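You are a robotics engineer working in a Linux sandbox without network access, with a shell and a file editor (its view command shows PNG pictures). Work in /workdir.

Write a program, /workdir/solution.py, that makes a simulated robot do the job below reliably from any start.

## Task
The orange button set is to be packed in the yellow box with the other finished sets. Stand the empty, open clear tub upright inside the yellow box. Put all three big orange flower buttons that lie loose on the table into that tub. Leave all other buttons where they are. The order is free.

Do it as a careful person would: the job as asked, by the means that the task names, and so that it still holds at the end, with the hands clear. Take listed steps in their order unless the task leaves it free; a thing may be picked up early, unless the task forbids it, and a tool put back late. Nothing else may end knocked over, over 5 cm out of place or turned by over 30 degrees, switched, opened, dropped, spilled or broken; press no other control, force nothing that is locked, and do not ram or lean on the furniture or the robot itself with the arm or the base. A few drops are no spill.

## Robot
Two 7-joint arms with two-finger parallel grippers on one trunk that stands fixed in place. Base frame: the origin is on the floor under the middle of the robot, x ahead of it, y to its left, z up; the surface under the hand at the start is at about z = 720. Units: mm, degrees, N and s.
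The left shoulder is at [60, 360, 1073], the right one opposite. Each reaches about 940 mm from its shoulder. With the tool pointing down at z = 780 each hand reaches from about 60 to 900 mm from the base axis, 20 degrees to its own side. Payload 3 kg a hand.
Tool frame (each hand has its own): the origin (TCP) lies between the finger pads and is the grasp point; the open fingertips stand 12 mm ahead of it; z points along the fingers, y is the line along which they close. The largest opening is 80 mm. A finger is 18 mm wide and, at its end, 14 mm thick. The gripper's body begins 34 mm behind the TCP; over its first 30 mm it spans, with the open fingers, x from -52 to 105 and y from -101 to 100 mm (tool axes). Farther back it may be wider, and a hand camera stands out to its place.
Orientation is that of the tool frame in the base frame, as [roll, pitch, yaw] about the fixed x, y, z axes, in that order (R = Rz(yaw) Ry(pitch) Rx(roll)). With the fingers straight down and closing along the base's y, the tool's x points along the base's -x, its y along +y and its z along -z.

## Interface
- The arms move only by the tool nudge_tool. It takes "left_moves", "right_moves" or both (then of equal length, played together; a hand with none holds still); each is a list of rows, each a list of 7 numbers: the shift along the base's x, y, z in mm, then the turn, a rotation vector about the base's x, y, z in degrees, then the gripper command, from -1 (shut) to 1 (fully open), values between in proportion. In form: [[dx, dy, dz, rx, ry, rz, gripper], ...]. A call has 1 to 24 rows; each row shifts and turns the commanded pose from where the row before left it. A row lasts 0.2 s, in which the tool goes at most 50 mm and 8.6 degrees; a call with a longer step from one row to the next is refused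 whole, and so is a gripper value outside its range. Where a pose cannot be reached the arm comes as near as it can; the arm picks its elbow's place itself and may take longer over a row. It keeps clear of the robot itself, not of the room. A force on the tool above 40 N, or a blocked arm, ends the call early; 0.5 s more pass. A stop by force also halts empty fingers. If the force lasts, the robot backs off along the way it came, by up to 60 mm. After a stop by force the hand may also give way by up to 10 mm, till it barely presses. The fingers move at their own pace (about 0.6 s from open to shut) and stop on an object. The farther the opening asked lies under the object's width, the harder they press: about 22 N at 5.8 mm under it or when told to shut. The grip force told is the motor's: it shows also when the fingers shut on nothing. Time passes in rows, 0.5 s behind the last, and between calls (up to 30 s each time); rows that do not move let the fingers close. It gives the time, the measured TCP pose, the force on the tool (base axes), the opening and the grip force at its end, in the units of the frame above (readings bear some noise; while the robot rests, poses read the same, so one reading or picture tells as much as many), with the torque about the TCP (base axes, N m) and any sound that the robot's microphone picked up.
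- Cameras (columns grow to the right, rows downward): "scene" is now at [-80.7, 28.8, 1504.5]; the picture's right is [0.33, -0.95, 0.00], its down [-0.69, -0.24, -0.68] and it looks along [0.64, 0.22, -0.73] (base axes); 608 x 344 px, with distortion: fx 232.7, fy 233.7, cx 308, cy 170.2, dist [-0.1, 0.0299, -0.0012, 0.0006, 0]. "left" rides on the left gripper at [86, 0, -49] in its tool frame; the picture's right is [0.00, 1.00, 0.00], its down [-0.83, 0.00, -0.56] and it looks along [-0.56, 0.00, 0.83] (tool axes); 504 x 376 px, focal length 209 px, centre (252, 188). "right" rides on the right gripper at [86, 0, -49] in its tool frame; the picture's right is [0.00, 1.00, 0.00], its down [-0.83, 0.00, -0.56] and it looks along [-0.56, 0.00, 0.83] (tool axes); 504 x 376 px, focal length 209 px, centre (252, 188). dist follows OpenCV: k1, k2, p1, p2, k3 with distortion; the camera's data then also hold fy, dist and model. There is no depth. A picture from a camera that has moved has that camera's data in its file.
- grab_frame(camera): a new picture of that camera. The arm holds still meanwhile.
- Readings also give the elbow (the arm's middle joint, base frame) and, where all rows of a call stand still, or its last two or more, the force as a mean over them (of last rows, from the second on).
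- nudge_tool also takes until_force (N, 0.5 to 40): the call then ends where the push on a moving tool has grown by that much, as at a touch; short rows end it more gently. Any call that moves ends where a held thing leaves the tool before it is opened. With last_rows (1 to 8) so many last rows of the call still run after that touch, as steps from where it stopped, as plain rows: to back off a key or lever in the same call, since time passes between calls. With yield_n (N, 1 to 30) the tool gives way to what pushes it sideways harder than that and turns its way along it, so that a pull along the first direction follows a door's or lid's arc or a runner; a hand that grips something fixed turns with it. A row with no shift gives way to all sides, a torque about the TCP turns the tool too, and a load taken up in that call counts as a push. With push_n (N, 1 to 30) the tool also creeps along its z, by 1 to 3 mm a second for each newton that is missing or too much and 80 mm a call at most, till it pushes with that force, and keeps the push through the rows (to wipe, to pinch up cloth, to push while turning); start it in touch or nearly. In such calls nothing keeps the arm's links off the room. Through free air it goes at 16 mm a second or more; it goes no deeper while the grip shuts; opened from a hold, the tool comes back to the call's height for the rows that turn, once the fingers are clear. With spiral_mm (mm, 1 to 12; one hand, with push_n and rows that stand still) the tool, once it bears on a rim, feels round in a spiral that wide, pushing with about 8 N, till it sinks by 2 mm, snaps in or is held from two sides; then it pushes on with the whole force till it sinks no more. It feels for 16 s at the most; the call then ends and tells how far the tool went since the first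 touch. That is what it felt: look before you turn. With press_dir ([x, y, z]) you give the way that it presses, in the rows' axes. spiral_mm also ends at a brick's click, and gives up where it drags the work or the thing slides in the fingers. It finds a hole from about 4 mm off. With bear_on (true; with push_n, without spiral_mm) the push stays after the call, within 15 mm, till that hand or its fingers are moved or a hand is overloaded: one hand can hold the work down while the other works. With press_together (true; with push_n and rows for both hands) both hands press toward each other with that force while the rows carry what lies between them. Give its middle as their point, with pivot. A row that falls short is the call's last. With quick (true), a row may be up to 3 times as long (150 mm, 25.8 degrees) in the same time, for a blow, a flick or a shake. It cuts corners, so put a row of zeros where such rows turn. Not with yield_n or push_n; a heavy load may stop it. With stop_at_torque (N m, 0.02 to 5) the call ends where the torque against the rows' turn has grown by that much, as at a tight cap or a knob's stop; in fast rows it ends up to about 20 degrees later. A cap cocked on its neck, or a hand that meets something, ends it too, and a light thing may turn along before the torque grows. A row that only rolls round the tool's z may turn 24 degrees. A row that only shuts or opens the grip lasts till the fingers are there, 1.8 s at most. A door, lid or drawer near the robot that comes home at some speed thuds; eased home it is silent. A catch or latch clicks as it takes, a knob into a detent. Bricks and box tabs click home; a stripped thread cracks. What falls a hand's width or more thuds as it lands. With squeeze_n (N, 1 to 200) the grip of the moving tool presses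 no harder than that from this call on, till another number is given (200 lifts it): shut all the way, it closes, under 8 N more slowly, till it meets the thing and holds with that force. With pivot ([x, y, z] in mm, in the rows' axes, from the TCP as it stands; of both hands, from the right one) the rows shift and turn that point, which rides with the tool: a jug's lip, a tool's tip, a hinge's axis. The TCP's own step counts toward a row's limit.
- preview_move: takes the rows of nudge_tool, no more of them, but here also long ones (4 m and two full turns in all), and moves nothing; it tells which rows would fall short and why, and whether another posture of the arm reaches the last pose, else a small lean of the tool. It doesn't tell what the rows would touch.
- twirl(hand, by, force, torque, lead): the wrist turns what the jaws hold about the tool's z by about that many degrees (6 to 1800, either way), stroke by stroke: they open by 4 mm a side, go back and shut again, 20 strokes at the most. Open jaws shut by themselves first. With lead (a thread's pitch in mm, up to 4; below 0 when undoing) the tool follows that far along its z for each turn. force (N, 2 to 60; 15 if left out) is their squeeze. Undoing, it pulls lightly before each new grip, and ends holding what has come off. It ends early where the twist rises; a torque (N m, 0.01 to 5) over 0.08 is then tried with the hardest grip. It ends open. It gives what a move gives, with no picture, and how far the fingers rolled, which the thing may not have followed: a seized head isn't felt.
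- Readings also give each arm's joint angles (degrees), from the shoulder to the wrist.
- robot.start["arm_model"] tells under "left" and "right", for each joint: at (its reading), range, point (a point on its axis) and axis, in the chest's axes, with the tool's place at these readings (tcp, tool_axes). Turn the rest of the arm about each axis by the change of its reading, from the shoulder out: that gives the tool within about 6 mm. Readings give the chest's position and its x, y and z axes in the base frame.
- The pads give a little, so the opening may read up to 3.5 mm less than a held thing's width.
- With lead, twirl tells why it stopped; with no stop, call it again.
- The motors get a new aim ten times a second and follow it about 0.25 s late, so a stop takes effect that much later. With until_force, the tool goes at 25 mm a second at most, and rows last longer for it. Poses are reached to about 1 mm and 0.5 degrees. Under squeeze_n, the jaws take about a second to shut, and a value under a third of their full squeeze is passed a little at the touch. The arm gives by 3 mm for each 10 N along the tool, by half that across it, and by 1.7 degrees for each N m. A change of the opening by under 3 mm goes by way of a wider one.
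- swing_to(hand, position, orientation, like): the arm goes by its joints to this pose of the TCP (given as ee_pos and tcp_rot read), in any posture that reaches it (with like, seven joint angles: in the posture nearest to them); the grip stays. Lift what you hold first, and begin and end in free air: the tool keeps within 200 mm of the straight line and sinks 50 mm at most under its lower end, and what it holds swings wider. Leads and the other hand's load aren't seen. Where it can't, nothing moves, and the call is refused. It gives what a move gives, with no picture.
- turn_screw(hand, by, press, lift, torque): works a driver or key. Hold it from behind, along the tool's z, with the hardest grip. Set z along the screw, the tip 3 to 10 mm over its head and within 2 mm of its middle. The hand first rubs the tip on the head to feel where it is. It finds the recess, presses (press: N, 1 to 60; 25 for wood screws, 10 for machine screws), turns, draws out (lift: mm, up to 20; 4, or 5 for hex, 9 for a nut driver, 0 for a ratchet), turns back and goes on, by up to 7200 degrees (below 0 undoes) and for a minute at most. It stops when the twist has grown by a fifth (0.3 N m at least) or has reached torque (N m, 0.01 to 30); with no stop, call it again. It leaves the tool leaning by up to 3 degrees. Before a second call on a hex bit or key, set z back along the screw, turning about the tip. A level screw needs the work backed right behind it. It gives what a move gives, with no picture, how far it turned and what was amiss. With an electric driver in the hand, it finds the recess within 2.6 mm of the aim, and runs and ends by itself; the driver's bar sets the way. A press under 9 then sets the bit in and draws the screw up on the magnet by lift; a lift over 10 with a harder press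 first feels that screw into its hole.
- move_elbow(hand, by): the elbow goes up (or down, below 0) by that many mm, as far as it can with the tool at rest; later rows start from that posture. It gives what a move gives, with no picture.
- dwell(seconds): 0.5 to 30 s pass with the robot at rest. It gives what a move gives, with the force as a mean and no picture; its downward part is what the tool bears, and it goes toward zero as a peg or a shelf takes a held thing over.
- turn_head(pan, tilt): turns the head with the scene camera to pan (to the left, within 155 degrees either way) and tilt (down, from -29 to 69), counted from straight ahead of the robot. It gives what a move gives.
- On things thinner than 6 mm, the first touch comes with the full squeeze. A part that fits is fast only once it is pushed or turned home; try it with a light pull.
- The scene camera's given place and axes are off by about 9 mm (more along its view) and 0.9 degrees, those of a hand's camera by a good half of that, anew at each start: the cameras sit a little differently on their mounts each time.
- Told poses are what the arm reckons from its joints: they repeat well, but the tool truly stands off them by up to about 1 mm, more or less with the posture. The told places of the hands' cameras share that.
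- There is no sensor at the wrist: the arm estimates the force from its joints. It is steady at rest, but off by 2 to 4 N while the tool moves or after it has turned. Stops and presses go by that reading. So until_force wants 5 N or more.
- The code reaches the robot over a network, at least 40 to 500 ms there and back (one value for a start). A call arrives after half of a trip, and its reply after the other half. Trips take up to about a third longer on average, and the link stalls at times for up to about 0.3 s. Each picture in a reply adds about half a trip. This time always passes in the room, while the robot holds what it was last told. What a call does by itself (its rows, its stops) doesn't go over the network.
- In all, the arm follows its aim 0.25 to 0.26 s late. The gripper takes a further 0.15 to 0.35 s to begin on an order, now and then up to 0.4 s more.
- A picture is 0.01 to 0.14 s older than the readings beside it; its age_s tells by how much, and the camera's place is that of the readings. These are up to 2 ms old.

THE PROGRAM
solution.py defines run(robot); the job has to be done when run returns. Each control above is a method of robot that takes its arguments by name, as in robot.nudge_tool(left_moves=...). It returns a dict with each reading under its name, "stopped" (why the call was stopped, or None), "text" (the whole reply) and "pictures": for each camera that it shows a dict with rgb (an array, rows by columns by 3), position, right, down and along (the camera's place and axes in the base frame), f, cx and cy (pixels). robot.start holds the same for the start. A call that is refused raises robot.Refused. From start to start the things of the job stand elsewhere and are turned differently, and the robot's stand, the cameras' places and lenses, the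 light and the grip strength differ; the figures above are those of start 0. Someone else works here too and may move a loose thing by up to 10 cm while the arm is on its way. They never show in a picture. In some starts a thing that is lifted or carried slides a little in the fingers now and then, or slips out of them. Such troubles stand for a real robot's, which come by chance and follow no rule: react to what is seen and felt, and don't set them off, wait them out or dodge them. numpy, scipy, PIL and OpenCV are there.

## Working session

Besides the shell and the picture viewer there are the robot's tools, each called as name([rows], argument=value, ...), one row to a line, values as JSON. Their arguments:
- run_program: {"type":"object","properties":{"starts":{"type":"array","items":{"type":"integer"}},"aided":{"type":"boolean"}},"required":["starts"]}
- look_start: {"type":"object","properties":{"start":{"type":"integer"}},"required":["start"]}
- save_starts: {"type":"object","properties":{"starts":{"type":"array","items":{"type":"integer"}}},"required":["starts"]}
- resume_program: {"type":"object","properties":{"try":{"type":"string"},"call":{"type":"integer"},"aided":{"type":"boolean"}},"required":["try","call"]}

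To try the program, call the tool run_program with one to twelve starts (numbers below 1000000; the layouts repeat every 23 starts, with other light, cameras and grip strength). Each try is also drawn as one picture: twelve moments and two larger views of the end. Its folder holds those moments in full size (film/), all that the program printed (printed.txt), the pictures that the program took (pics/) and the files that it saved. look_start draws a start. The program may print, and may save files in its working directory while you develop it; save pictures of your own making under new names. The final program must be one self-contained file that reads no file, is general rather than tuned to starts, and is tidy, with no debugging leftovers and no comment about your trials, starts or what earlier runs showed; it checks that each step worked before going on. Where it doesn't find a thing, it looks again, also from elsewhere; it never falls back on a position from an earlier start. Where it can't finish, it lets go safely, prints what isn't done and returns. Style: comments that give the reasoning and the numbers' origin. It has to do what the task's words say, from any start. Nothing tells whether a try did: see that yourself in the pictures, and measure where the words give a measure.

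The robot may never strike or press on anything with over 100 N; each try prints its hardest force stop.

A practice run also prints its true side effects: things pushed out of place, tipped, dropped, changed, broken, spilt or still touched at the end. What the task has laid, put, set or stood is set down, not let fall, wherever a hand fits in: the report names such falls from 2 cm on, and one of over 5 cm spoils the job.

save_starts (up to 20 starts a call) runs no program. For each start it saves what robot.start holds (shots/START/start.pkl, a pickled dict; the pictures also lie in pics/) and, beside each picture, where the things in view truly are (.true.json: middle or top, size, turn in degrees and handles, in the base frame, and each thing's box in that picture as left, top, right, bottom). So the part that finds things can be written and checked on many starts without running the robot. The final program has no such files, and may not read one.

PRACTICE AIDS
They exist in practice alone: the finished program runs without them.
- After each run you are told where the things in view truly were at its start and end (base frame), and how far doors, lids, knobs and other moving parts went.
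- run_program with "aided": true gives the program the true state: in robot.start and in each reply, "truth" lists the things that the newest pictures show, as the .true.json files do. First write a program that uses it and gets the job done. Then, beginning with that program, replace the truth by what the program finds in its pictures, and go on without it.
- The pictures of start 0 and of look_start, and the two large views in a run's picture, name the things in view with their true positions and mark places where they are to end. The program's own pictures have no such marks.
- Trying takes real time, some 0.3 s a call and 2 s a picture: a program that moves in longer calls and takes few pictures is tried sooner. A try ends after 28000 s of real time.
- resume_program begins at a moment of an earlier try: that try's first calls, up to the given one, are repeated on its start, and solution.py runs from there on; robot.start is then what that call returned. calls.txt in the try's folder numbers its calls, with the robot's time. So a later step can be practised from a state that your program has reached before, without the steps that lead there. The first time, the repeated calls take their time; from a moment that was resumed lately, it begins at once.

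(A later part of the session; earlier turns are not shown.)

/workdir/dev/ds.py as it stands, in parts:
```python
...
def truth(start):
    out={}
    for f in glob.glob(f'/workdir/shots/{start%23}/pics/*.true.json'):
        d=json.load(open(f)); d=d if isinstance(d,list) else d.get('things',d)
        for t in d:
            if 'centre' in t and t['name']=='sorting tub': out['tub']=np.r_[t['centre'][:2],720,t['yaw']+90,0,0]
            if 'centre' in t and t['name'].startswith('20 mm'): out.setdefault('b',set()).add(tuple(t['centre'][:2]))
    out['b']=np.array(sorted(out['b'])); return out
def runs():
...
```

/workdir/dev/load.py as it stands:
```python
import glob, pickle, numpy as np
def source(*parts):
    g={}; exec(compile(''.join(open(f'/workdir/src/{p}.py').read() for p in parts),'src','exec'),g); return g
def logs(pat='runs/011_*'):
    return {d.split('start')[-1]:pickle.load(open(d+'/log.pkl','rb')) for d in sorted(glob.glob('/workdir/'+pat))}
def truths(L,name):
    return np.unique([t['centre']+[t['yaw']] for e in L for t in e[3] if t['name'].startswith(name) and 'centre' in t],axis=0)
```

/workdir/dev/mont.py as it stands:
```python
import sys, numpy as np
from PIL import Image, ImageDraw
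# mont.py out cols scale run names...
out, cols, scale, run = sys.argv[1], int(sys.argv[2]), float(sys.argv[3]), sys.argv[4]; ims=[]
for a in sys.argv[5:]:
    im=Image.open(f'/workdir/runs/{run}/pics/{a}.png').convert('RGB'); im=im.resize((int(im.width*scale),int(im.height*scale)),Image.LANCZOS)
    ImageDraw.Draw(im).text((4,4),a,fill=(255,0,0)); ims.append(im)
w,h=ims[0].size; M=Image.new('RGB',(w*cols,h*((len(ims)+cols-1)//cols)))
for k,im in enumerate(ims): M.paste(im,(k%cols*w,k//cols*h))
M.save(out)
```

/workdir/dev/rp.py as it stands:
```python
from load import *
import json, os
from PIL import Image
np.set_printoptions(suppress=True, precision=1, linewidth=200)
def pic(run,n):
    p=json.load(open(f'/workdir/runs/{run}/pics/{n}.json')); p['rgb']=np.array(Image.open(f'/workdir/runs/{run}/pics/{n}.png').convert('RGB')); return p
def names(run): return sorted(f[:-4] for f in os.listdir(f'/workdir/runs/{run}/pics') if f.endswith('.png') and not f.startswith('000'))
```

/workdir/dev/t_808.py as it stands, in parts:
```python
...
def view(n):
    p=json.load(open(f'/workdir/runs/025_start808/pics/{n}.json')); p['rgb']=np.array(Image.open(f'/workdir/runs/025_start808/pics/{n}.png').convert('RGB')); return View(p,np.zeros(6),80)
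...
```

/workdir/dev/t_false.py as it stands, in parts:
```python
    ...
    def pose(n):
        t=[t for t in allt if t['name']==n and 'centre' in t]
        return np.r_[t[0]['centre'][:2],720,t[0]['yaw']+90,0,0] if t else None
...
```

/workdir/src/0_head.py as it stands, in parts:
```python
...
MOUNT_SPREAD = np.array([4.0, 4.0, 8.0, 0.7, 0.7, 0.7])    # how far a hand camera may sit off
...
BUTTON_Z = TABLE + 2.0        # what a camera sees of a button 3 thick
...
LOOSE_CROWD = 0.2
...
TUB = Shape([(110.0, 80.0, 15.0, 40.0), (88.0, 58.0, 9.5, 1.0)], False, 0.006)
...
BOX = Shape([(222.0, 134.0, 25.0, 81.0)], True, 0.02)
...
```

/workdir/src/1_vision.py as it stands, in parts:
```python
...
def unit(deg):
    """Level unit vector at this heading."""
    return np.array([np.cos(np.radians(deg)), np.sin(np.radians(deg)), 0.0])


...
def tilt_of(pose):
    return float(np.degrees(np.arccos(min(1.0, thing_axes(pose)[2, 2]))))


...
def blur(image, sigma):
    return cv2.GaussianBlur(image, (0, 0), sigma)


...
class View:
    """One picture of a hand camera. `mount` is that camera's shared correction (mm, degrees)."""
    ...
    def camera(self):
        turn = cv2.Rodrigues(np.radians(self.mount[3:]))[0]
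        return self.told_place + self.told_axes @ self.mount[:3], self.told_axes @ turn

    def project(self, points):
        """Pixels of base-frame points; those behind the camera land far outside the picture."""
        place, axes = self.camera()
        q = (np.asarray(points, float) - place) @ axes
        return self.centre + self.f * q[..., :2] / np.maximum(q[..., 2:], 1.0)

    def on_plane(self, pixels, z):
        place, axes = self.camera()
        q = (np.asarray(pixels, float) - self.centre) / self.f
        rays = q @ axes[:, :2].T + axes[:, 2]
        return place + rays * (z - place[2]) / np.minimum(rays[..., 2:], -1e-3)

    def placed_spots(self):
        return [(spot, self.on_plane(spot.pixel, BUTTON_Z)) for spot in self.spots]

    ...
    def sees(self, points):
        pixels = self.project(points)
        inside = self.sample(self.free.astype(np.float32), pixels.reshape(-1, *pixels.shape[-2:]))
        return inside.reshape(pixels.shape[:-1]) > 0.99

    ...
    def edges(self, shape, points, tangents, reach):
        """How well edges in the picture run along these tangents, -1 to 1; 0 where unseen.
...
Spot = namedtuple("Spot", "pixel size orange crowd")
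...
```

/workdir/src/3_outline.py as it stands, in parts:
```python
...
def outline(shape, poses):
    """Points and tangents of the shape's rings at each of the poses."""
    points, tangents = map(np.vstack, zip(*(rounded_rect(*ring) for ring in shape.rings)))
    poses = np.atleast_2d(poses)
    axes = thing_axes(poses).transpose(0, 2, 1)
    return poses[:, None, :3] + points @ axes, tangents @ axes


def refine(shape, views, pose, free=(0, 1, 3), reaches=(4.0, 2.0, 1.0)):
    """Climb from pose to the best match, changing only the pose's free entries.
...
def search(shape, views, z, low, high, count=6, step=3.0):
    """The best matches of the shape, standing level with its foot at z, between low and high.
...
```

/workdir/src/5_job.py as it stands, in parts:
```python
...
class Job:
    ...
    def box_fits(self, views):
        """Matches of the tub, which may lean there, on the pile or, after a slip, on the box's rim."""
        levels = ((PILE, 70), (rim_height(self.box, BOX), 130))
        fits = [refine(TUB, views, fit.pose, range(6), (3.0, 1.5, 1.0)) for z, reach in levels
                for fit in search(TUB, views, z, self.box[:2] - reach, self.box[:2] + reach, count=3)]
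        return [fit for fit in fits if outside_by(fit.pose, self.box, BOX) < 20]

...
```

```bash
cd /workdir/dev; python3 - <<'E'
import json,glob
for s in range(23):
    n=set()
    for f in glob.glob(f'/workdir/shots/{s}/pics/*.true.json'):
        d=json.load(open(f)); d=d if isinstance(d,list) else d.get('things',d)
        n|={(t['name'][:7],tuple(t.get('centre',t.get('top',[0,0]))[:2]),'centre' in t) for t in d if t['name'].startswith(('20 mm','sorting'))}
    if len(n)!=4 or not all(x[2] for x in n): print(s,n)
d=json.load(open('/workdir/shots/4/pics/000_scene.true.json')); print([t for t in d if t['name'].startswith('yellow')] if isinstance(d,list) else d.keys())
E
```

```text
0 {('20 mm s', (486.0, -126.0), True), ('20 mm s', (481.0, -192.0), True), ('sorting', (369.0, -98.0), True)}
2 {('20 mm s', (457.0, -58.0), True), ('sorting', (275.0, 5.0), True), ('20 mm s', (487.0, -101.0), True)}
3 {('sorting', (417.0, 14.0), True)}
9 {('20 mm s', (356.0, -128.0), True), ('20 mm s', (330.0, -212.0), True), ('sorting', (545.0, -214.0), True)}
13 {('sorting', (257.0, 5.0), True), ('20 mm s', (497.0, -171.0), True), ('20 mm s', (412.0, 38.0), True)}
16 {('20 mm s', (457.0, -330.0), True), ('sorting', (434.0, -12.0), True)}
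19 {('20 mm s', (449.0, -140.0), True), ('sorting', (338.0, -45.0), True), ('20 mm s', (607.0, -343.0), True)}
20 {('20 mm s', (394.0, -337.0), True), ('20 mm s', (405.0, -236.0), True), ('sorting', (477.0, -92.0), True)}
21 {('sorting', (390.0, -198.0), True), ('20 mm s', (661.0, -107.0), True), ('20 mm s', (453.0, -111.0), True)}
dict_keys(['time_s', 'things'])
```

```bash
cd /workdir; cp src/2_calib.py src/2_old.py; cat > src/2_calib.py <<'E'


def calibrate(views, mounts):
    """Correct the hand cameras' mounts, in place, till all views agree on where the buttons lie.

    Two spots are paired where neither has another partner within a gate, which narrows as the mounts
    improve. Gates and errors count in degrees of view, as a far spot seen aslant may be off by more
    than the gap to its neighbour. The robust loss drops buttons that were moved meanwhile.
    Returns the mismatch left, in mm, of the hand that agrees less well.
    """
    hands = list(mounts)
    spots = [[s for s in view.spots if s.crowd < LOOSE_CROWD and s.size > 8] for view in views]
    pixels = np.array([s.pixel for row in spots for s in row]).reshape(-1, 2)
    orange = np.array([s.orange for row in spots for s in row])
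    owner = np.array([k for k, row in enumerate(spots) for _ in row], int)

    def places(values):
        for hand, value in zip(hands, values.reshape(-1, 6)):
            mounts[hand][:] = value
        return np.vstack([v.on_plane(pixels[owner == k], BUTTON_Z) for k, v in enumerate(views)])

    def residuals(values, a, b):
        found = places(values)
        # A spot's middle is good to about 0.15 degrees, half a pixel.
        errors = (found[a] - found[b])[:, :2] / (0.15 * lever[a, b, None])
        return np.r_[errors.ravel(), values / np.tile(MOUNT_SPREAD, len(hands))]

    values = np.zeros(6 * len(hands))
    rays = places(values) - np.array([view.told_place for view in views])[owner]
    per_degree = np.radians(1) * (rays ** 2).sum(1) / -rays[:, 2]
    lever = np.hypot(per_degree[:, None], per_degree[None])
    alike, together = orange[:, None] == orange[None], owner[:, None] == owner[None]
    for gate in (3.5, 1.5, 0.7):
        found = places(values)
        apart = np.linalg.norm(found[:, None] - found[None], axis=2)
        near = (apart < gate * lever) & alike & ~together
        alone = near & (near.astype(int) @ together == 1)
        a, b = np.nonzero(np.triu(alone & alone.T))
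        if len(a) < 4:
            return np.inf
        values = least_squares(residuals, values, args=(a, b), loss="cauchy", f_scale=2 * gate).x
    found = places(values)
    apart = np.where(alike & ~together, np.linalg.norm(found[:, None] - found[None], axis=2), np.inf).min(1)
    own = [np.array([view.mount is mounts[hand] for view in views])[owner] for hand in hands]
    return max(float(np.median(apart[mine])) if mine.any() else np.inf for mine in own)
E
cd dev; sed -i "s#out\['b'\]=np.array(sorted(out\['b'\])); return out#return out#" ds.py
cat > mkspots.py <<'E'
from ds import *
from multiprocessing import Pool
g=source('0_head','1_vision','2_calib','3_outline','4_hand','5_job'); globals().update(g)
def one(item):
    s,(d,c,t,r,H)=item; out=[]
    for n in c:
        p=pic(d,n); v=View(p,np.zeros(6),80); out.append((n[4:],v.told_place,v.told_axes,v.f,v.centre,[tuple(x) for x in v.spots]))
    return s,out
if __name__=='__main__': pickle.dump(dict(Pool(2).map(one,sorted(runs().items()))),open('spots.pkl','wb'))
E
python3 mkspots.py
cat > t_cal.py <<'E'
from ds import *
import sys
g=source('0_head','1_vision',sys.argv[1],'3_outline','4_hand','5_job'); globals().update(g)
S=pickle.load(open('spots.pkl','rb'))
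def mk(s):
    M={'left':np.zeros(6),'right':np.zeros(6)}; V=[]
    for side,pl,ax,f,c,sp in S[s]:
        v=View.__new__(View); v.mount=M[side]; v.told_place=pl.copy(); v.told_axes=ax.copy(); v.f=f; v.centre=c; v.spots=[Spot(*x) for x in sp]; v.side=side; V.append(v)
    return V,M
def spread(V):
    P=[(v.side,p) for v in V for sp,p in v.placed_spots() if sp.orange and sp.crowd<.2 and 12<sp.size<21 and np.linalg.norm(p-v.told_place)<480]
    A=np.array([p for _,p in P]); e={'left':[0],'right':[0]}
    for side,p in P:
        near=A[np.linalg.norm(A-p,axis=1)<22]; e[side].append(np.linalg.norm(p-np.median(near,axis=0)))
    return np.array([max(e['left']),max(e['right'])])
if __name__=='__main__':
    out={}
    for s in sorted(S):
        V,M=mk(s); m=calibrate(V,M); z=max(np.abs(M[k]/MOUNT_SPREAD).max() for k in M); e=spread(V); out[s]=(m,z,*e,*M['left'],*M['right'])
        if len(sys.argv)>2 or z>2 or e.max()>2 or m>1: print(s,round(m,2),'z',round(z,1),M['left'],M['right'],e)
    A=np.array(list(out.values())); np.set_printoptions(precision=2); print(np.percentile(A[:,:4],[50,90,100],axis=0)); print('rms',np.sqrt((A[:,4:]**2).mean(0)))
    pickle.dump(out,open(f'/tmp/{sys.argv[1]}.pkl','wb'))
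E
python3 t_cal.py 2_old; python3 t_cal.py 2_calib
```

```text
18 0.27 z 2.2 [ 8.6  1.5  5.3 -0.3 -0.2  0.2] [-4.9  1.9  0.9  0.   0.5  0.7] [0.4 0.3]
2305 0.39 z 2.4 [ 9.5  0.4 10.7 -0.2  0.1  0.8] [ 2.1  0.2  0.3  0.1 -0.2  0.1] [0.3 0.7]
2307 0.36 z 2.1 [ 2.2 -0.3  0.3  0.5  0.   0.3] [-8.4  1.2  2.4 -0.1 -0.  -0.4] [0.4 0.7]
4604 0.47 z 5.1 [20.4  6.4 -5.5  0.5 -1.3 -0.2] [ 2.4  5.3 -4.   0.2  0.1 -0.5] [15.4  0.8]
[[ 0.36  1.25  0.54  0.43]
 [ 0.53  1.82  1.04  0.77]
 [ 0.72  5.11 15.43  1.32]]
rms [4.52 3.17 4.97 0.33 0.32 0.35 2.67 2.51 6.32 0.28 0.27 0.33]
18 0.13 z 2.2 [ 8.6  1.5  5.3 -0.3 -0.2  0.2] [-4.9  1.9  0.9  0.   0.5  0.7] [0.4 0.2]
2305 0.24 z 2.4 [ 9.5  0.3 10.6 -0.3  0.1  0.8] [ 1.9  0.2  0.3  0.1 -0.2  0.2] [0.4 0.8]
2307 0.19 z 2.1 [ 2.3 -0.2  0.3  0.4  0.   0.3] [-8.4  1.1  2.5 -0.2 -0.  -0.4] [0.5 0.7]
[[0.25 1.23 0.53 0.48]
 [0.41 1.74 0.94 0.83]
 [0.57 2.37 1.35 1.21]]
rms [3.5  2.98 4.91 0.35 0.27 0.35 2.65 2.49 6.29 0.28 0.26 0.33]
```

```bash
cd /workdir/dev; cat > t_cal2.py <<'E'
import sys
from t_cal import *
G=pickle.load(open('/tmp/2_calib.pkl','rb')); rng=np.random.default_rng(0)
for scale,move in ((1,0),(1.6,0),(1,1),(1.6,1)):
    R=[]
    for s in sorted(S):
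        for rep in range(6):
            V,M=mk(s); M['left'][:]=G[s][4:10]; M['right'][:]=G[s][10:]
            if move:
                O=[p for v in V for sp,p in v.placed_spots() if sp.orange and sp.crowd<.2]; o=O[rng.integers(len(O))]; k=rng.integers(1,8); d=unit(rng.uniform(0,360))*rng.uniform(5,100)
                for v in V[k:]: v.spots=[sp._replace(pixel=v.project(p+d)) if np.linalg.norm(p-o)<8 else sp for sp,p in v.placed_spots()]
            E={k:rng.normal(size=6)*[3.3,3,5.5,.32,.32,.32]*scale for k in M}; C=[v.camera() for v in V]
            test=[]
            for v,(pl,ax) in zip(V,C):
                px=np.array([[252,130],[150,80],[350,200.]]); test.append((px,v.on_plane(px,722)))
            for v,(pl,ax) in zip(V,C):
                e=E[v.side]; v.told_axes=ax@cv2.Rodrigues(np.radians(e[3:]))[0].T; v.told_place=pl-v.told_axes@e[:3]
            for k in M: M[k][:]=0
            m=calibrate(V,M); err=max(np.linalg.norm(v.on_plane(px,722)-p,axis=1).max() for v,(px,p) in list(zip(V,test))[4:])
            R.append((s,m,err,max(np.abs(M[k]/MOUNT_SPREAD).max() for k in M)))
    R=np.array(R); bad=R[:,2]>3
    print(scale,move,'n',len(R),'err>3',bad.sum(),'err>6',(R[:,2]>6).sum(),'unflagged(m<2)',(bad&(R[:,1]<2)).sum(),'false alarm',(~bad&(R[:,1]>2)).sum(),'p50/p95',np.percentile(R[:,2],[50,95]))
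    if len(sys.argv)>2: print(R[bad][:12])
E
python3 t_cal2.py 2_old; python3 t_cal2.py 2_calib v | grep -v '^[0-9]* [0-9.]* z'
```

```text
Traceback (most recent call last):
  File "/workdir/dev/t_cal2.py", line 19, in <module>
    m=calibrate(V,M); err=max(np.linalg.norm(v.on_plane(px,722)-p,axis=1).max() for v,(px,p) in list(zip(V,test))[4:])
                          ~~~^^^^^^^^^^^^^^^^^^^^^^^^^^^^^^^^^^^^^^^^^^^^^^^^^^^^^^^^^^^^^^^^^^^^^^^^^^^^^^^^^^^^^^^^^
ValueError: max() iterable argument is empty
Traceback (most recent call last):
  File "/workdir/dev/t_cal2.py", line 19, in <module>
    m=calibrate(V,M); err=max(np.linalg.norm(v.on_plane(px,722)-p,axis=1).max() for v,(px,p) in list(zip(V,test))[4:])
                          ~~~^^^^^^^^^^^^^^^^^^^^^^^^^^^^^^^^^^^^^^^^^^^^^^^^^^^^^^^^^^^^^^^^^^^^^^^^^^^^^^^^^^^^^^^^^
ValueError: max() iterable argument is empty
```

```bash
cd /workdir/dev; sed -i 's/for s in sorted(S):$/for s in [s for s in sorted(S) if len(S[s])>4]:/' t_cal2.py; python3 t_cal2.py 2_old; python3 t_cal2.py 2_calib v | grep -v '^[0-9]* [0-9.]* z'
```

```text
1 0 n 324 err>3 4 err>6 4 unflagged(m<2) 4 false alarm 0 p50/p95 [0.3 0.8]
1.6 0 n 324 err>3 14 err>6 12 unflagged(m<2) 14 false alarm 0 p50/p95 [0.3 1.7]
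1 1 n 324 err>3 10 err>6 7 unflagged(m<2) 10 false alarm 0 p50/p95 [0.3 1.5]
1.6 1 n 324 err>3 27 err>6 19 unflagged(m<2) 27 false alarm 0 p50/p95 [0.3 6.6]
1 0 n 324 err>3 0 err>6 0 unflagged(m<2) 0 false alarm 0 p50/p95 [0.1 0.5]
[]
1.6 0 n 324 err>3 1 err>6 1 unflagged(m<2) 1 false alarm 0 p50/p95 [0.1 0.5]
[[2316.     0.8    8.3    2.3]]
1 1 n 324 err>3 10 err>6 7 unflagged(m<2) 5 false alarm 0 p50/p95 [0.2 1.3]
[[   1.     1.3    8.9    3.2]
 [   8.     4.8   13.4    4.8]
 [  20.     0.8   20.6    9. ]
 [  20.     2.2   17.5    5.3]
 [ 303.     1.1    7.5    2.3]
 [ 808.     2.2    3.5    1.6]
 [ 909.    10.8   16.3    8.3]
 [2301.     0.5    4.1    1.4]
 [4608.     2.    14.4    3.2]
 [4609.     0.4    3.7    1.3]]
1.6 1 n 324 err>3 13 err>6 11 unflagged(m<2) 7 false alarm 0 p50/p95 [0.2 2.1]
[[   3.    17.2   29.7    7. ]
 [   3.     4.2   19.     4.4]
 [  16.     3.3   20.7    5.3]
 [  17.     1.5   19.1    5.1]
 [  17.     0.8    6.4    2. ]
 [  20.     0.7    3.2    2.9]
 [  21.     2.9   23.9    5.2]
 [2301.     1.1    3.5    1.8]
 [2306.     3.2   28.1   11.1]
 [2316.     0.9   16.5    7.2]
 [2316.    10.9   25.5    1.2]
 [2316.     0.9    8.1    1.5]]
```

```bash
cd /workdir/dev; cat > t_edge.py <<'E'
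from ds import *
import sys
from multiprocessing import Pool
g=source('0_head','1_vision','2_calib','3_outline','4_hand','5_job'); globals().update(g)
G=pickle.load(open('/tmp/2_calib.pkl','rb'))
def variant(pre,grey,mult,faint=1.0):
    def f(image,sigma,faintest):
        image=np.atleast_3d(blur(image,pre))
        if grey and image.shape[2]==3: image=image.mean(2,keepdims=True) if grey==1 else (image@np.float32([.299,.587,.114]))[...,None]
        gy,gx=np.gradient(image,axis=(0,1))
        xx,yy,xy=(blur((a*b).mean(2),sigma) for a,b in((gx,gx),(gy,gy),(gx,gy)))
        floor=max(mult*np.median(xx+yy),(faint*faintest)**2)
        return np.dstack([xx-yy,2*xy])/(xx+yy+floor)[...,None]
    return f
VAR=eval(sys.argv[1]) if len(sys.argv)>1 and __name__=='__main__' else []
def views(s,d,ns,w=80):
    M={'left':np.array(G[s][4:10]),'right':np.array(G[s][10:])}
    return [View(pic(d,n),M[n[4:]],w) for n in ns]
def one(item):
    s,(d,c,t,r,H)=item; T=truth(s)['tub']
    V=[v for v in views(s,d,t[:8]) if v.sees(outline(TUB,T)[0][0]).mean()>.95 and np.linalg.norm(v.told_place-T[:3])<300][:2]
    if not V: return s,None,None
    im=V[0].rgb; gy,gx=np.gradient(blur(im,.7),axis=(0,1)); noise=np.sqrt(np.median((gx*gx+gy*gy).mean(2)))
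    out=[]
    for var in VAR:
        g['edge_field']=variant(*var)
        for v in V: v._fields={}
        f=refine(TUB,V,T); out.append((f.score,np.linalg.norm(f.pose[:2]-T[:2])))
    return s,noise,out
if __name__=='__main__':
    R=[r for r in Pool(2).map(one,sorted(runs().items())) if r[1]]
    np.set_printoptions(precision=2)
    for s,n,o in sorted(R,key=lambda r:r[2][0][0])[:8]: print(s,round(n,4),np.array(o)[:,0])
    A=np.array([r[2] for r in R]); print('med',np.median(A[...,0],0)); print('err',np.median(A[...,1],0)); print('err90',np.percentile(A[...,1],90,axis=0)); print('noise',np.percentile([r[1] for r in R],[0,25,50,75,90,100])*1000)
E
python3 t_edge.py "[(.7,0,3),(.7,1,3),(.7,2,3),(1,0,3),(1,1,3),(1.3,1,3),(.7,1,2),(1,1,2),(1,1,3,.6),(1.3,1,3,.5),(1,1,2,.6),(1.3,1,2,.5)]"
```

```text
4622 0.0077 [0.51 0.52 0.52 0.59 0.6  0.64 0.58 0.65 0.6  0.64 0.65 0.69]
16 0.0078 [0.64 0.65 0.65 0.7  0.71 0.74 0.7  0.75 0.71 0.74 0.75 0.77]
2310 0.007 [0.69 0.71 0.71 0.75 0.76 0.78 0.75 0.8  0.76 0.78 0.8  0.81]
2319 0.0062 [0.74 0.75 0.75 0.77 0.78 0.79 0.79 0.82 0.78 0.79 0.82 0.83]
4617 0.0073 [0.75 0.76 0.76 0.79 0.8  0.82 0.8  0.83 0.8  0.82 0.83 0.85]
17 0.0063 [0.75 0.76 0.76 0.81 0.81 0.84 0.8  0.84 0.81 0.85 0.84 0.87]
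7 0.007 [0.76 0.77 0.78 0.79 0.8  0.82 0.81 0.84 0.8  0.82 0.84 0.85]
2307 0.0059 [0.77 0.79 0.79 0.81 0.82 0.83 0.82 0.85 0.82 0.83 0.85 0.86]
med [0.88 0.89 0.89 0.89 0.89 0.87 0.9  0.9  0.9  0.89 0.92 0.91]
err [0.86 0.85 0.82 0.9  0.92 0.92 0.89 0.92 0.92 0.99 0.92 0.92]
err90 [1.62 1.65 1.6  1.6  1.6  1.67 1.62 1.6  1.6  1.64 1.58 1.63]
noise [2.32 3.25 4.37 5.84 6.98 8.05]
```

```bash
cd /workdir/dev; cat > t_edge2.py <<'E'
import t_edge
from t_edge import *
def oriented(across,along,mult,faint):
    K=[]
    y,x=np.mgrid[-9:10,-9:10].astype(np.float32)
    for t in np.radians(np.arange(0,180,22.5)):
        u,v=x*np.cos(t)+y*np.sin(t),-x*np.sin(t)+y*np.cos(t)
        k=u*np.exp(-u*u/2/across**2-v*v/2/along**2); K.append((t,(k/(k*u).sum()).astype(np.float32)))
    def f(image,sigma,faintest):
        image=np.atleast_3d(image).mean(2).astype(np.float32)
        E=np.array([blur(cv2.filter2D(image,-1,k)**2,sigma) for t,k in K]); T=np.array([t for t,k in K])
        c,s_=np.tensordot(np.cos(2*T),E,1),np.tensordot(np.sin(2*T),E,1); tot=E.sum(0)
        peak=E.max(0); floor=max(mult*np.median(peak),(faint*faintest)**2)
        n=np.hypot(c,s_)+1e-12
        return np.dstack([c/n,s_/n])*((peak-E.min(0))/(peak+floor))[...,None]
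    return f
def make(var): return oriented(*var[1:]) if var[0]=='o' else variant(*var)
VAR=eval(sys.argv[1]); t_edge.variant=lambda *v,_v=variant: oriented(*v[1:]) if v[0]=='o' else _v(*v); t_edge.VAR=VAR
def false(item):
    s,d,ns=item; T=truth(s)['tub']; V=views(s,d,ns)
    c=V[0].on_plane(np.array([252,155.]),720)
    if np.linalg.norm(c[:2]-T[:2])<200: return None
    out=[]
    for var in VAR:
        g['edge_field']=t_edge.variant(*var)
        for v in V: v._fields={}
        F=[f for f in search(TUB,V,720,c[:2]-130,c[:2]+130,count=4) if np.linalg.norm(f.pose[:2]-T[:2])>90]
        out.append(max([f.score for f in F]+[0]))
    return s,ns,out
if __name__=='__main__':
    RR=runs(); np.set_printoptions(precision=2)
    R=[r for r in Pool(2).map(one,sorted(RR.items())) if r[1]]
    for s,n,o in sorted(R,key=lambda r:r[2][0][0])[:4]: print(s,round(n,4),np.array(o)[:,0])
    A=np.array([r[2] for r in R]); print('med',np.median(A[...,0],0)); print('err90',np.percentile(A[...,1],90,axis=0))
    I=[]
    for s in (4622,4620):
        d,c,t,r,H=RR[s]; H=H[len(c):]
        I+=[(s,d,t[k:k+2]) for k in range(min(len(t),70)-1) if abs(H[k]-210)<3 and abs(H[k+1]-245)<3]
    I+=[(s,d,c[k:k+2]) for s,(d,c,t,r,H) in RR.items() if s>2000 for k in (4,6)]
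    R=[r for r in Pool(2).map(false,I) if r]; print(len(R))
    for r in sorted(R,key=lambda r:-max(r[2]))[:8]: print(r[0],r[1],np.array(r[2]))
    print('false p50',np.median([r[2] for r in R],0))
E
time python3 t_edge2.py "[(.7,0,3),(1,0,3),(1.3,0,3),(1,0,2),(1.3,0,2,.7),('o',.9,2.5,3,1),('o',1.1,3,3,1),('o',1.1,3,3,.7)]"
```

```text
4622 0.0077 [0.51 0.59 0.64 0.65 0.69 0.69 0.72 0.72]
16 0.0078 [0.64 0.7  0.73 0.74 0.77 0.79 0.81 0.81]
2310 0.007 [0.69 0.75 0.77 0.79 0.81 0.83 0.85 0.85]
2319 0.0062 [0.74 0.77 0.79 0.81 0.83 0.85 0.86 0.86]
med [0.88 0.89 0.87 0.9  0.9  0.93 0.91 0.94]
err90 [1.62 1.6  1.58 1.6  1.63 1.47 1.67 1.67]
37
4622 ['047_left', '050_left'] [0.66 0.67 0.66 0.67 0.65 0.63 0.64 0.64]
4622 ['147_right', '150_right'] [0.58 0.62 0.63 0.62 0.65 0.64 0.66 0.66]
4622 ['099_right', '101_right'] [0.55 0.58 0.63 0.62 0.64 0.63 0.65 0.65]
4622 ['195_right', '197_right'] [0.54 0.59 0.6  0.62 0.62 0.61 0.63 0.63]
4608 ['021_left', '023_left'] [0.55 0.57 0.57 0.58 0.59 0.59 0.59 0.6 ]
4622 ['199_right', '201_right'] [0.53 0.55 0.56 0.54 0.54 0.56 0.55 0.55]
4617 ['015_right', '017_right'] [0.47 0.48 0.48 0.48 0.5  0.5  0.49 0.5 ]
4613 ['014_right', '017_right'] [0.5  0.49 0.48 0.49 0.48 0.49 0.48 0.48]
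false p50 [0.42 0.43 0.44 0.43 0.45 0.45 0.45 0.46]
real	4m46.983s
user	9m14.147s
sys	0m5.289s
```

```bash
cd /workdir/dev; python3 mont.py /tmp/a.png 4 .9 031_start4622 047_left 050_left 147_right 150_right 099_right 101_right 199_right 201_right; cat > t_x.py <<'E'
from t_edge import *
d='031_start4622'
for ns in (['047_left','050_left'],['147_right','150_right'],['099_right','101_right'],['199_right','201_right']):
    V=views(4622,d,ns); c=V[0].on_plane(np.array([252,155.]),720); print(ns,c,[(f.pose[[0,1,3]],round(f.score,2)) for f in search(TUB,V,720,c[:2]-130,c[:2]+130,count=3)])
d=json.load(open('/workdir/shots/22/pics/000_scene.true.json'))['things']
for t in d:
    if 'tub' in t['name'] or 'box' in t['name']: print({k:v for k,v in t.items() if k!='box'})
E
python3 t_x.py
```

```text
['047_left', '050_left'] [313.4 296.  720. ] [(array([212.6, 437.9,  90.1]), 0.66), (array([212.4, 383.1,  89.4]), 0.59), (array([212.9, 317.2,  90.3]), 0.51)]
['147_right', '150_right'] [ 201.6 -527.5  720. ] [(array([ 115.6, -461.4,   -0.3]), 0.58), (array([ 129.5, -542.1,   89.8]), 0.28), (array([ 128.1, -584.8,   90.6]), 0.2)]
['099_right', '101_right'] [ 203.1 -526.7  720. ] [(array([ 115.9, -461.2,   -0.1]), 0.55), (array([ 130.5, -540.6,   89.4]), 0.29), (array([ 128. , -584.5,   88.8]), 0.21)]
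['199_right', '201_right'] [ 264.2 -440.5  720. ] [(array([ 158.3, -526.6,    1.1]), 0.51), (array([ 176.9, -541.6,   89.5]), 0.36), (array([ 199.6, -429.1,   89.1]), 0.28)]
{'name': 'sorting tub', 'centre': [379.0, -224.0, 740.0], 'size': [80.0, 110.0, 40.0], 'yaw': -26.0, 'tilt': 0, 'foot_top_z': [720.0, 760.0]}
{'name': 'yellow box', 'top': [668.0, 154.0, 722.0], 'size': [104.0, 190.0], 'yaw': -87.0}
```

View /tmp/a.png

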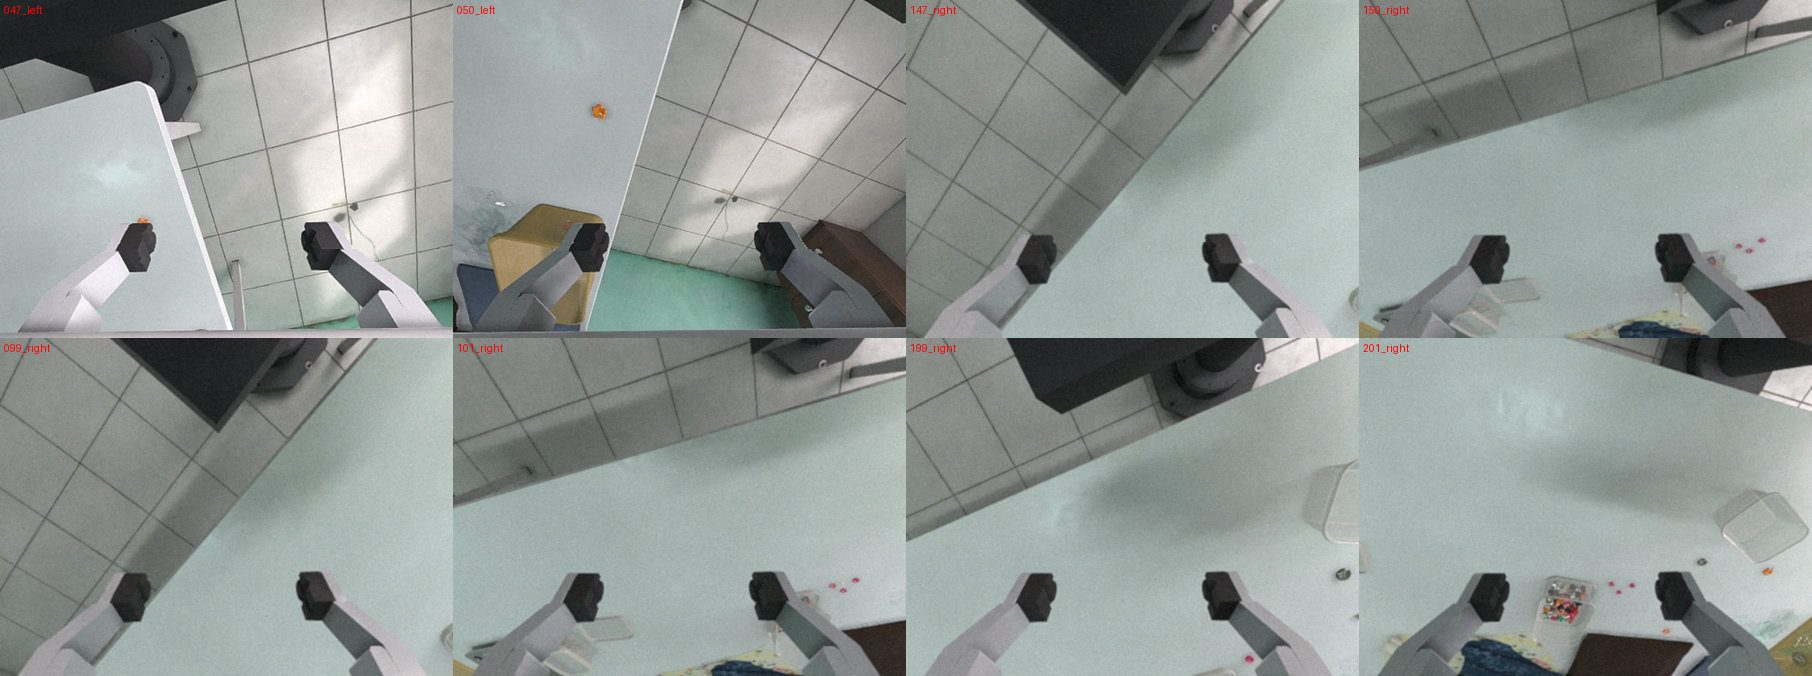

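```bash
cd /workdir/dev; cat > t_half.py <<'E'
import t_edge
from t_edge import *
VAR=[(.7,0,3),(1.2,0,2,.8)]
def stats(V,pose):
    P,T=outline(TUB,pose); seen=np.array([v.sees(P[0]) for v in V]); e=np.array([v.edges(TUB,P,T,1.5)[0] for v in V])
    m=(e*seen).sum(0)/np.maximum(seen.sum(0),1); vis=seen.any(0)
    k=np.ones(5)/5; sm=np.convolve(m,k,'same')[vis]
    return [np.mean(seen),np.sort(sm)[:len(sm)//2].mean(),np.sort(sm)[:len(sm)//3].mean()] if vis.sum()>5 else [0,0,0]
def job(item):
    s,d,ns,w,kind=item; T=truth(s)['tub']; V=views(s,d,ns,w)
    c=V[0].on_plane(np.array([252,155.]),720); out=[]
    for var in VAR:
        g['edge_field']=variant(*var)
        for v in V: v._fields={}
        out.append([(f.pose,f.score,stats(V,f.pose)) for f in search(TUB,V,720,c[:2]-130,c[:2]+130,count=4)])
    return s,ns,kind,T,out
if __name__=='__main__':
    RR=runs(); I=[]
    for s,(d,c,t,r,H) in RR.items():
        if s<100 and s not in(16,17,7): continue
        N=c+t+r
        for k in range(len(c),min(len(N)-1,90)):
            if abs(H[k]-210)<3 and abs(H[k+1]-245)<3 and N[k][4:]==N[k+1][4:]: I.append((s,d,N[k:k+2],80,'pair'))
            elif s!=4622 and k<30 and H[k]<215: I.append((s,d,N[k:k+1],80 if H[k]>205 else 26,'top' if H[k]>205 else 'low'))
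        I+=[(s,d,c[k:k+2],80,'cal') for k in (4,6)]
    print(len(I),flush=True)
    pickle.dump(Pool(2).map(job,I,4),open('/tmp/half.pkl','wb'))
E
time python3 t_half.py
```

```text
528
real	4m50.306s
user	8m44.938s
sys	0m47.450s
```

```bash
cd /workdir/dev; cat > t_half2.py <<'E'
from rp import *
np.set_printoptions(precision=2)
R=pickle.load(open('/tmp/half.pkl','rb'))
fold=lambda d,p:(d+p/2)%p-p/2
for vi in (0,1):
    T_,F_={},[]
    for s,ns,kind,T,out in R:
        fits=out[vi]; best=fits[0]
        tr=[f for f in fits if np.linalg.norm(f[0][:2]-T[:2])<5 and abs(fold(f[0][3]-T[3],180))<5]
        if tr and kind!='cal': T_.setdefault(kind,[]).append((tr[0][1],*tr[0][2],s,int(ns[0][:3])))
        for f in fits:
            if np.linalg.norm(f[0][:2]-T[:2])>110 and f[1]>.4: F_.append((f[1],*f[2],s,int(ns[0][:3]),len(ns),*f[0][:2])); break
    print('variant',vi)
    for k,v in T_.items():
        v=np.array(v); print(k,len(v)); print(np.percentile(v[:,:4],[0,2,10,50],axis=0).T.round(2).tolist())
        if vi: print(v[np.argsort(v[:,2])[:4]])
    F=np.array(F_); print('false',len(F)); print(F[np.argsort(-F[:,2])[:22]] if vi else '', np.percentile(F[:,:4],[50,75,90],axis=0).T.round(2).tolist())
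E
python3 t_half2.py
```

```text
variant 0
pair 51
[[0.51, 0.52, 0.69, 0.89], [1.0, 1.0, 1.0, 1.0], [0.39, 0.39, 0.59, 0.82], [0.34, 0.35, 0.56, 0.8]]
low 147
[[0.0, 0.47, 0.63, 0.73], [0.34, 0.54, 0.65, 0.82], [0.1, 0.18, 0.36, 0.52], [-0.02, 0.04, 0.24, 0.41]]
top 98
[[0.65, 0.73, 0.76, 0.84], [1.0, 1.0, 1.0, 1.0], [0.53, 0.6, 0.64, 0.76], [0.49, 0.55, 0.6, 0.73]]
false 123
 [[0.5, 0.59, 0.66], [0.77, 0.98, 1.0], [0.15, 0.29, 0.4], [0.01, 0.14, 0.25]]
variant 1
pair 51
[[0.68, 0.69, 0.8, 0.9], [1.0, 1.0, 1.0, 1.0], [0.54, 0.55, 0.73, 0.83], [0.5, 0.5, 0.69, 0.79]]
[[   0.68    1.      0.54    0.5  4622.     41.  ]
 [   0.69    1.      0.55    0.5  4622.     94.  ]
 [   0.7     1.      0.57    0.52 4622.    143.  ]
 [   0.7     1.      0.59    0.54 4622.    190.  ]]
low 147
[[0.0, 0.55, 0.72, 0.79], [0.35, 0.54, 0.65, 0.82], [0.21, 0.28, 0.44, 0.58], [0.01, 0.13, 0.28, 0.48]]
[[   0.59    0.56    0.21    0.01  606.     97.  ]
 [   0.59    0.65    0.21    0.07   17.     37.  ]
 [   0.63    0.66    0.26    0.13 4612.     58.  ]
 [   0.66    0.65    0.28    0.13 4617.     41.  ]]
top 98
[[0.81, 0.83, 0.84, 0.89], [1.0, 1.0, 1.0, 1.0], [0.71, 0.72, 0.75, 0.81], [0.66, 0.67, 0.7, 0.78]]
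[[   0.84    1.      0.71    0.66 4618.     88.  ]
 [   0.84    1.      0.71    0.67    7.     87.  ]
 [   0.84    1.      0.72    0.69 2307.     90.  ]
 [   0.85    1.      0.72    0.67 4618.     69.  ]]
false 136
[[   0.92    1.      0.86    0.82 2314.     55.      1.    460.85 -139.06]
 [   0.91    1.      0.85    0.8  2314.     74.      1.    460.55 -138.95]
 [   0.91    1.      0.83    0.8   505.     68.      1.    380.95   60.55]
 [   0.91    1.      0.83    0.8   505.    105.      1.    380.92   60.12]
 [   0.9     1.      0.82    0.79  505.     86.      1.    380.9    60.32]
 [   0.9     1.      0.81    0.76 2314.     92.      1.    460.8  -138.77]
 [   0.9     1.      0.81    0.75 2314.    110.      1.    461.62 -138.48]
 [   0.87    0.58    0.7     0.63 2314.     58.      1.    460.71 -141.99]
 [   0.84    0.94    0.68    0.59 2314.    114.      1.    462.03 -140.28]
 [   0.8     0.93    0.65    0.55  505.    109.      1.    381.74   58.56]
 [   0.75    0.85    0.54    0.42 2314.     66.      1.    460.52 -138.94]
 [   0.72    0.82    0.48    0.34 2314.    103.      1.    460.37 -140.51]
 [   0.73    0.83    0.47    0.32  505.     97.      1.    380.33   58.17]
 [   0.74    0.7     0.46    0.29  505.     79.      1.    380.53   58.1 ]
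 [   0.71    0.61    0.42    0.28 2300.    115.      1.    253.72   73.72]
 [   0.72    0.66    0.41    0.24 2314.     85.      1.    460.75 -141.1 ]
 [   0.65    0.58    0.39    0.19  909.    120.      1.    703.41  260.8 ]
 [   0.67    0.53    0.38    0.23 4622.     47.      2.    212.39  437.74]
 [   0.67    0.63    0.38    0.2  2306.    124.      1.    652.61  310.07]
 [   0.63    0.32    0.37    0.21 4622.     99.      2.    115.23 -461.13]
 [   0.64    0.33    0.35    0.19 4622.    147.      2.    115.73 -461.55]
 [   0.64    0.59    0.35    0.18 4618.    100.      1.    701.22  260.23]] [[0.5, 0.61, 0.72], [0.78, 0.98, 1.0], [0.15, 0.29, 0.44], [0.0, 0.14, 0.29]]
```

```bash
cd /workdir/dev; cat > t_half3.py <<'E'
from rp import *
np.set_printoptions(precision=2)
R=pickle.load(open('/tmp/half.pkl','rb'))
for vi in (0,1):
    F=[]
    for s,ns,kind,T,out in R:
        for f in out[vi]:
            if np.linalg.norm(f[0][:2]-T[:2])>110 and f[1]>.3 and f[2][0]>.9 and not(s in(505,2314) and kind in('low','top')): F.append((f[1],*f[2],s,int(ns[0][:3]),len(ns),*f[0][:2])); break
    F=np.array(F)
    for n in (1,2):
        X=F[F[:,6]==n]; print(vi,n,len(X)); print(X[np.argsort(-X[:,0])[:7]])
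E
python3 t_half3.py
```

```text
0 1 36
[[   0.55    1.      0.21    0.04    7.     98.      1.    771.23  168.41]
 [   0.53    0.94    0.22    0.12 2306.    124.      1.    740.31  223.77]
 [   0.52    1.      0.24    0.09  101.    124.      1.    785.36  122.21]
 [   0.48    1.      0.15    0.03 1010.    100.      1.    723.13  170.79]
 [   0.48    0.99    0.15    0.04 2315.     97.      1.    786.14  169.87]
 [   0.47    1.      0.03   -0.09   17.    106.      1.    321.22  271.36]
 [   0.46    0.92    0.17    0.05 4608.    124.      1.    643.67  143.9 ]]
0 2 33
[[   0.5     1.      0.1    -0.08 4613.     14.      2.    573.82 -391.66]
 [   0.48    0.98    0.11   -0.09 4603.     14.      2.    627.77 -443.7 ]
 [   0.47    0.99    0.09   -0.09 4617.     15.      2.    628.18 -441.5 ]
 [   0.47    0.98    0.11   -0.08 2310.     15.      2.    627.3  -443.13]
 [   0.47    1.      0.1    -0.08  404.     14.      2.    573.27 -394.42]
 [   0.47    0.99    0.13   -0.04  909.     14.      2.    627.25 -442.48]
 [   0.47    0.99    0.11   -0.08 4612.     14.      2.    627.4  -439.19]]
1 1 36
[[   0.59    1.      0.25    0.08  101.    124.      1.    785.16  122.71]
 [   0.57    0.94    0.24    0.12 2306.    124.      1.    740.51  223.67]
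 [   0.57    1.      0.21    0.04    7.     98.      1.    770.93  168.31]
 [   0.55    1.      0.22    0.1  1010.    100.      1.    701.33  168.49]
 [   0.54    1.      0.16    0.02 2315.     97.      1.    786.04  169.37]
 [   0.52    1.      0.21    0.06 2311.     97.      1.    737.78  216.39]
 [   0.51    0.91    0.16    0.02 4608.    124.      1.    643.87  143.6 ]]
1 2 37
[[   0.5     0.98    0.15   -0.04  707.     14.      2.    627.48 -442.9 ]
 [   0.49    0.98    0.12   -0.08 4617.     15.      2.    628.38 -442.8 ]
 [   0.49    0.98    0.12   -0.08 4603.     14.      2.    627.57 -443.7 ]
 [   0.49    0.99    0.13   -0.04 4618.     15.      2.    627.89 -442.12]
 [   0.48    1.      0.08   -0.11 4613.     14.      2.    573.82 -391.96]
 [   0.48    0.99    0.11   -0.09 4612.     14.      2.    627.2  -439.09]
 [   0.48    0.99    0.14   -0.03  909.     14.      2.    627.15 -442.68]]
```

```bash
cd /workdir/dev; cat > t_inbox.py <<'E'
from t_edge import *
VAR=[(.7,0,3),(1.2,0,2,.8),(1.0,0,2,.8)]
def job(item):
    s,d,c,ns,held=item; V=views(s,d,ns); S=views(s,d,c[:4]); Hd=views(s,d,held,2); out=[]
    for var in VAR:
        g['edge_field']=variant(*var)
        for v in V+S+Hd: v._fields={}
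        J=Job.__new__(Job); b=search(BOX,S,720,(450,-100),(900,400),count=2)[0]; J.box=b.pose
        b2=search(BOX,V,720,J.box[:2]-130,J.box[:2]+130,count=2)[0]; J.box=b2.pose
        f=max(J.box_fits(V),key=lambda f:f.score)
        h=[(refine(BOX,[v],J.box).score,search(BOX,[v],720,J.box[:2]-130,J.box[:2]+130,count=2)[0].score) for v in Hd]
        out.append((b,b2,f,h))
    return s,ns,out
if __name__=='__main__':
    RR=runs(); I=[]
    for s,(d,c,t,r,H) in RR.items():
        if s<100 and s not in(16,7): continue
        N=c+t+r; K=[k for k in range(len(c),len(N)-1) if abs(H[k]-245)<3 and abs(H[k+1]-245)<3 and N[k][4:]==N[k+1][4:]=='left']
        for k in K[:1]+K[1:][-1:]: I.append((s,d,c,N[k:k+2],[N[k-1]] if H[k-1]<200 else []))
    print(len(I),flush=True); R=Pool(2).map(job,I,2); pickle.dump(R,open('/tmp/inbox.pkl','wb'))
    np.set_printoptions(precision=2)
    for s,ns,o in R:
        print(s,ns[0][:3],'box',np.array([x[0].score for x in o]),np.array([x[1].score for x in o]),'tub',np.array([x[2].score for x in o]),'tilt',np.array([tilt_of(x[2].pose) for x in o]).round(1),'d',np.array([np.abs(x[2].pose-o[0][2].pose)[:3].max() for x in o[1:]]).round(1),np.array([x[3][0][0] for x in o if x[3]]))
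E
time python3 t_inbox.py
```

```text
37
16 113 box [0.76 0.79 0.79] [0.88 0.9  0.91] tub [0.37 0.47 0.46] tilt [ 5.8 12.2 12.5] d [108.8 108.5] []
16 300 box [0.76 0.79 0.79] [0.87 0.9  0.91] tub [0.37 0.46 0.46] tilt [11.7 11.7 11.5] d [109.4 109.3] []
7 106 box [0.76 0.78 0.79] [0.9  0.92 0.92] tub [0.76 0.76 0.77] tilt [3.8 4.2 4.5] d [0.5 0.4] [0.6  0.64 0.65]
101 132 box [0.79 0.81 0.82] [0.91 0.93 0.93] tub [0.78 0.79 0.79] tilt [2.  1.6 1.9] d [0.7 0.5] [0.64 0.68 0.69]
1010 108 box [0.79 0.81 0.82] [0.88 0.9  0.91] tub [0.72 0.75 0.75] tilt [2.7 3.2 3. ] d [0.9 0.5] [0.69 0.73 0.74]
202 108 box [0.79 0.8  0.81] [0.91 0.93 0.93] tub [0.8  0.81 0.82] tilt [2.2 2.4 2.7] d [0.1 0.1] [0.61 0.65 0.66]
303 162 box [0.82 0.83 0.84] [0.9  0.91 0.92] tub [0.84 0.85 0.86] tilt [2.  2.3 2.6] d [0.2 0.3] [0.55 0.6  0.6 ]
404 105 box [0.81 0.83 0.84] [0.91 0.92 0.93] tub [0.86 0.88 0.88] tilt [2.8 3.1 3.1] d [0.2 0.2] [0.55 0.58 0.59]
505 124 box [0.77 0.79 0.8 ] [0.9  0.92 0.92] tub [0.8  0.82 0.82] tilt [1.8 2.  1.9] d [0.1 0.2] [0.58 0.62 0.63]
606 150 box [0.76 0.78 0.79] [0.92 0.93 0.93] tub [0.85 0.87 0.87] tilt [2.7 2.6 3. ] d [0.4 0.4] [0.59 0.63 0.64]
707 103 box [0.8  0.81 0.82] [0.93 0.94 0.94] tub [0.77 0.8  0.8 ] tilt [3.1 3.3 2.9] d [0.4 0.3] [0.6  0.64 0.65]
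808 106 box [0.77 0.8  0.81] [0.88 0.9  0.91] tub [0.78 0.8  0.8 ] tilt [6.7 6.3 6.5] d [0.4 0.4] [0.72 0.75 0.76]
808 138 box [0.77 0.8  0.81] [0.88 0.9  0.91] tub [0.79 0.81 0.81] tilt [6.5 6.4 6.4] d [0.2 0.2] []
909 128 box [0.82 0.83 0.84] [0.86 0.89 0.89] tub [0.75 0.77 0.77] tilt [2.8 3.  2.8] d [0.3 0.3] [0.48 0.54 0.54]
2300 130 box [0.8  0.82 0.83] [0.9  0.92 0.93] tub [0.84 0.85 0.85] tilt [1.4 1.7 1.3] d [0.1 0.1] [0.55 0.59 0.6 ]
2301 168 box [0.75 0.77 0.78] [0.9  0.92 0.93] tub [0.87 0.88 0.88] tilt [1.4 1.3 1.5] d [0.2 0.4] [0.58 0.63 0.63]
2302 107 box [0.78 0.8  0.81] [0.91 0.92 0.93] tub [0.72 0.73 0.73] tilt [1.7 2.2 2.3] d [1.4 0.6] [0.55 0.6  0.6 ]
2305 112 box [0.81 0.83 0.84] [0.91 0.93 0.93] tub [0.86 0.87 0.87] tilt [3.9 4.5 4.2] d [0.1 0.2] [0.79 0.82 0.83]
2306 132 box [0.82 0.84 0.85] [0.91 0.93 0.93] tub [0.76 0.79 0.79] tilt [3.  2.9 3.1] d [0.1 0.1] [0.58 0.58 0.59]
2307 109 box [0.77 0.79 0.8 ] [0.91 0.93 0.93] tub [0.75 0.76 0.76] tilt [1.8 2.8 2.1] d [0.3 0.2] [0.59 0.62 0.64]
2310 109 box [0.76 0.78 0.79] [0.91 0.93 0.93] tub [0.74 0.77 0.77] tilt [1.6 2.1 1.9] d [0.4 0.2] [0.63 0.69 0.69]
2311 106 box [0.76 0.78 0.79] [0.89 0.91 0.91] tub [0.72 0.72 0.73] tilt [3.9 2.6 3.4] d [0.6 0.2] [0.62 0.66 0.67]
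2314 129 box [0.79 0.81 0.82] [0.9  0.92 0.92] tub [0.73 0.76 0.76] tilt [5.8 6.2 6. ] d [0.4 0.4] [0.81 0.83 0.84]
2315 105 box [0.77 0.79 0.8 ] [0.89 0.92 0.92] tub [0.8  0.82 0.82] tilt [1.6 1.6 1.6] d [0.5 0.4] [0.59 0.64 0.64]
2316 108 box [0.78 0.8  0.81] [0.91 0.92 0.93] tub [0.79 0.81 0.81] tilt [2.5 2.5 2.6] d [0.3 0.1] [0.64 0.66 0.67]
2319 111 box [0.76 0.79 0.8 ] [0.9  0.92 0.93] tub [0.82 0.84 0.84] tilt [2.5 2.2 2.6] d [0.1 0.2] [0.66 0.63 0.64]
4603 104 box [0.79 0.81 0.83] [0.89 0.91 0.92] tub [0.79 0.82 0.82] tilt [4.1 4.  4. ] d [0.4 0. ] [0.79 0.81 0.82]
4608 132 box [0.76 0.78 0.8 ] [0.91 0.93 0.93] tub [0.83 0.86 0.86] tilt [1.6 1.8 2.2] d [0.5 0.4] [0.53 0.58 0.59]
4609 107 box [0.78 0.8  0.81] [0.9  0.92 0.92] tub [0.72 0.73 0.73] tilt [2.7 2.4 2.5] d [0.8 0.7] [0.51 0.57 0.57]
4612 105 box [0.79 0.81 0.82] [0.91 0.93 0.93] tub [0.77 0.79 0.79] tilt [2.  1.6 1.9] d [0.9 0.8] [0.64 0.61 0.62]
4613 131 box [0.79 0.81 0.82] [0.91 0.92 0.93] tub [0.83 0.84 0.84] tilt [4.5 4.1 4.2] d [0.3 0.1] [0.57 0.62 0.63]
4617 132 box [0.79 0.81 0.82] [0.91 0.93 0.94] tub [0.73 0.77 0.76] tilt [2.  2.5 2.4] d [0.6 0.4] [0.61 0.65 0.65]
4618 108 box [0.77 0.79 0.8 ] [0.91 0.92 0.93] tub [0.75 0.76 0.76] tilt [1.5 1.6 1.6] d [0.5 0.1] [0.6  0.7  0.64]
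4620 026 box [0.77 0.8  0.81] [0.91 0.93 0.93] tub [0.31 0.35 0.34] tilt [9.7 8.2 7.9] d [11.9 12.1] []
4620 143 box [0.77 0.8  0.81] [0.9  0.92 0.93] tub [0.65 0.7  0.7 ] tilt [2.4 2.7 2.5] d [1.4 1.1] [0.63 0.67 0.68]
4622 029 box [0.78 0.8  0.81] [0.89 0.9  0.91] tub [0.48 0.54 0.53] tilt [0.7 1.6 1.2] d [0.7 0.5] []
4622 624 box [0.78 0.8  0.81] [0.91 0.92 0.93] tub [0.39 0.44 0.43] tilt [5.7 8.1 7.7] d [1.5 1.6] []
real	3m15.864s
user	6m16.135s
sys	0m2.752s
```

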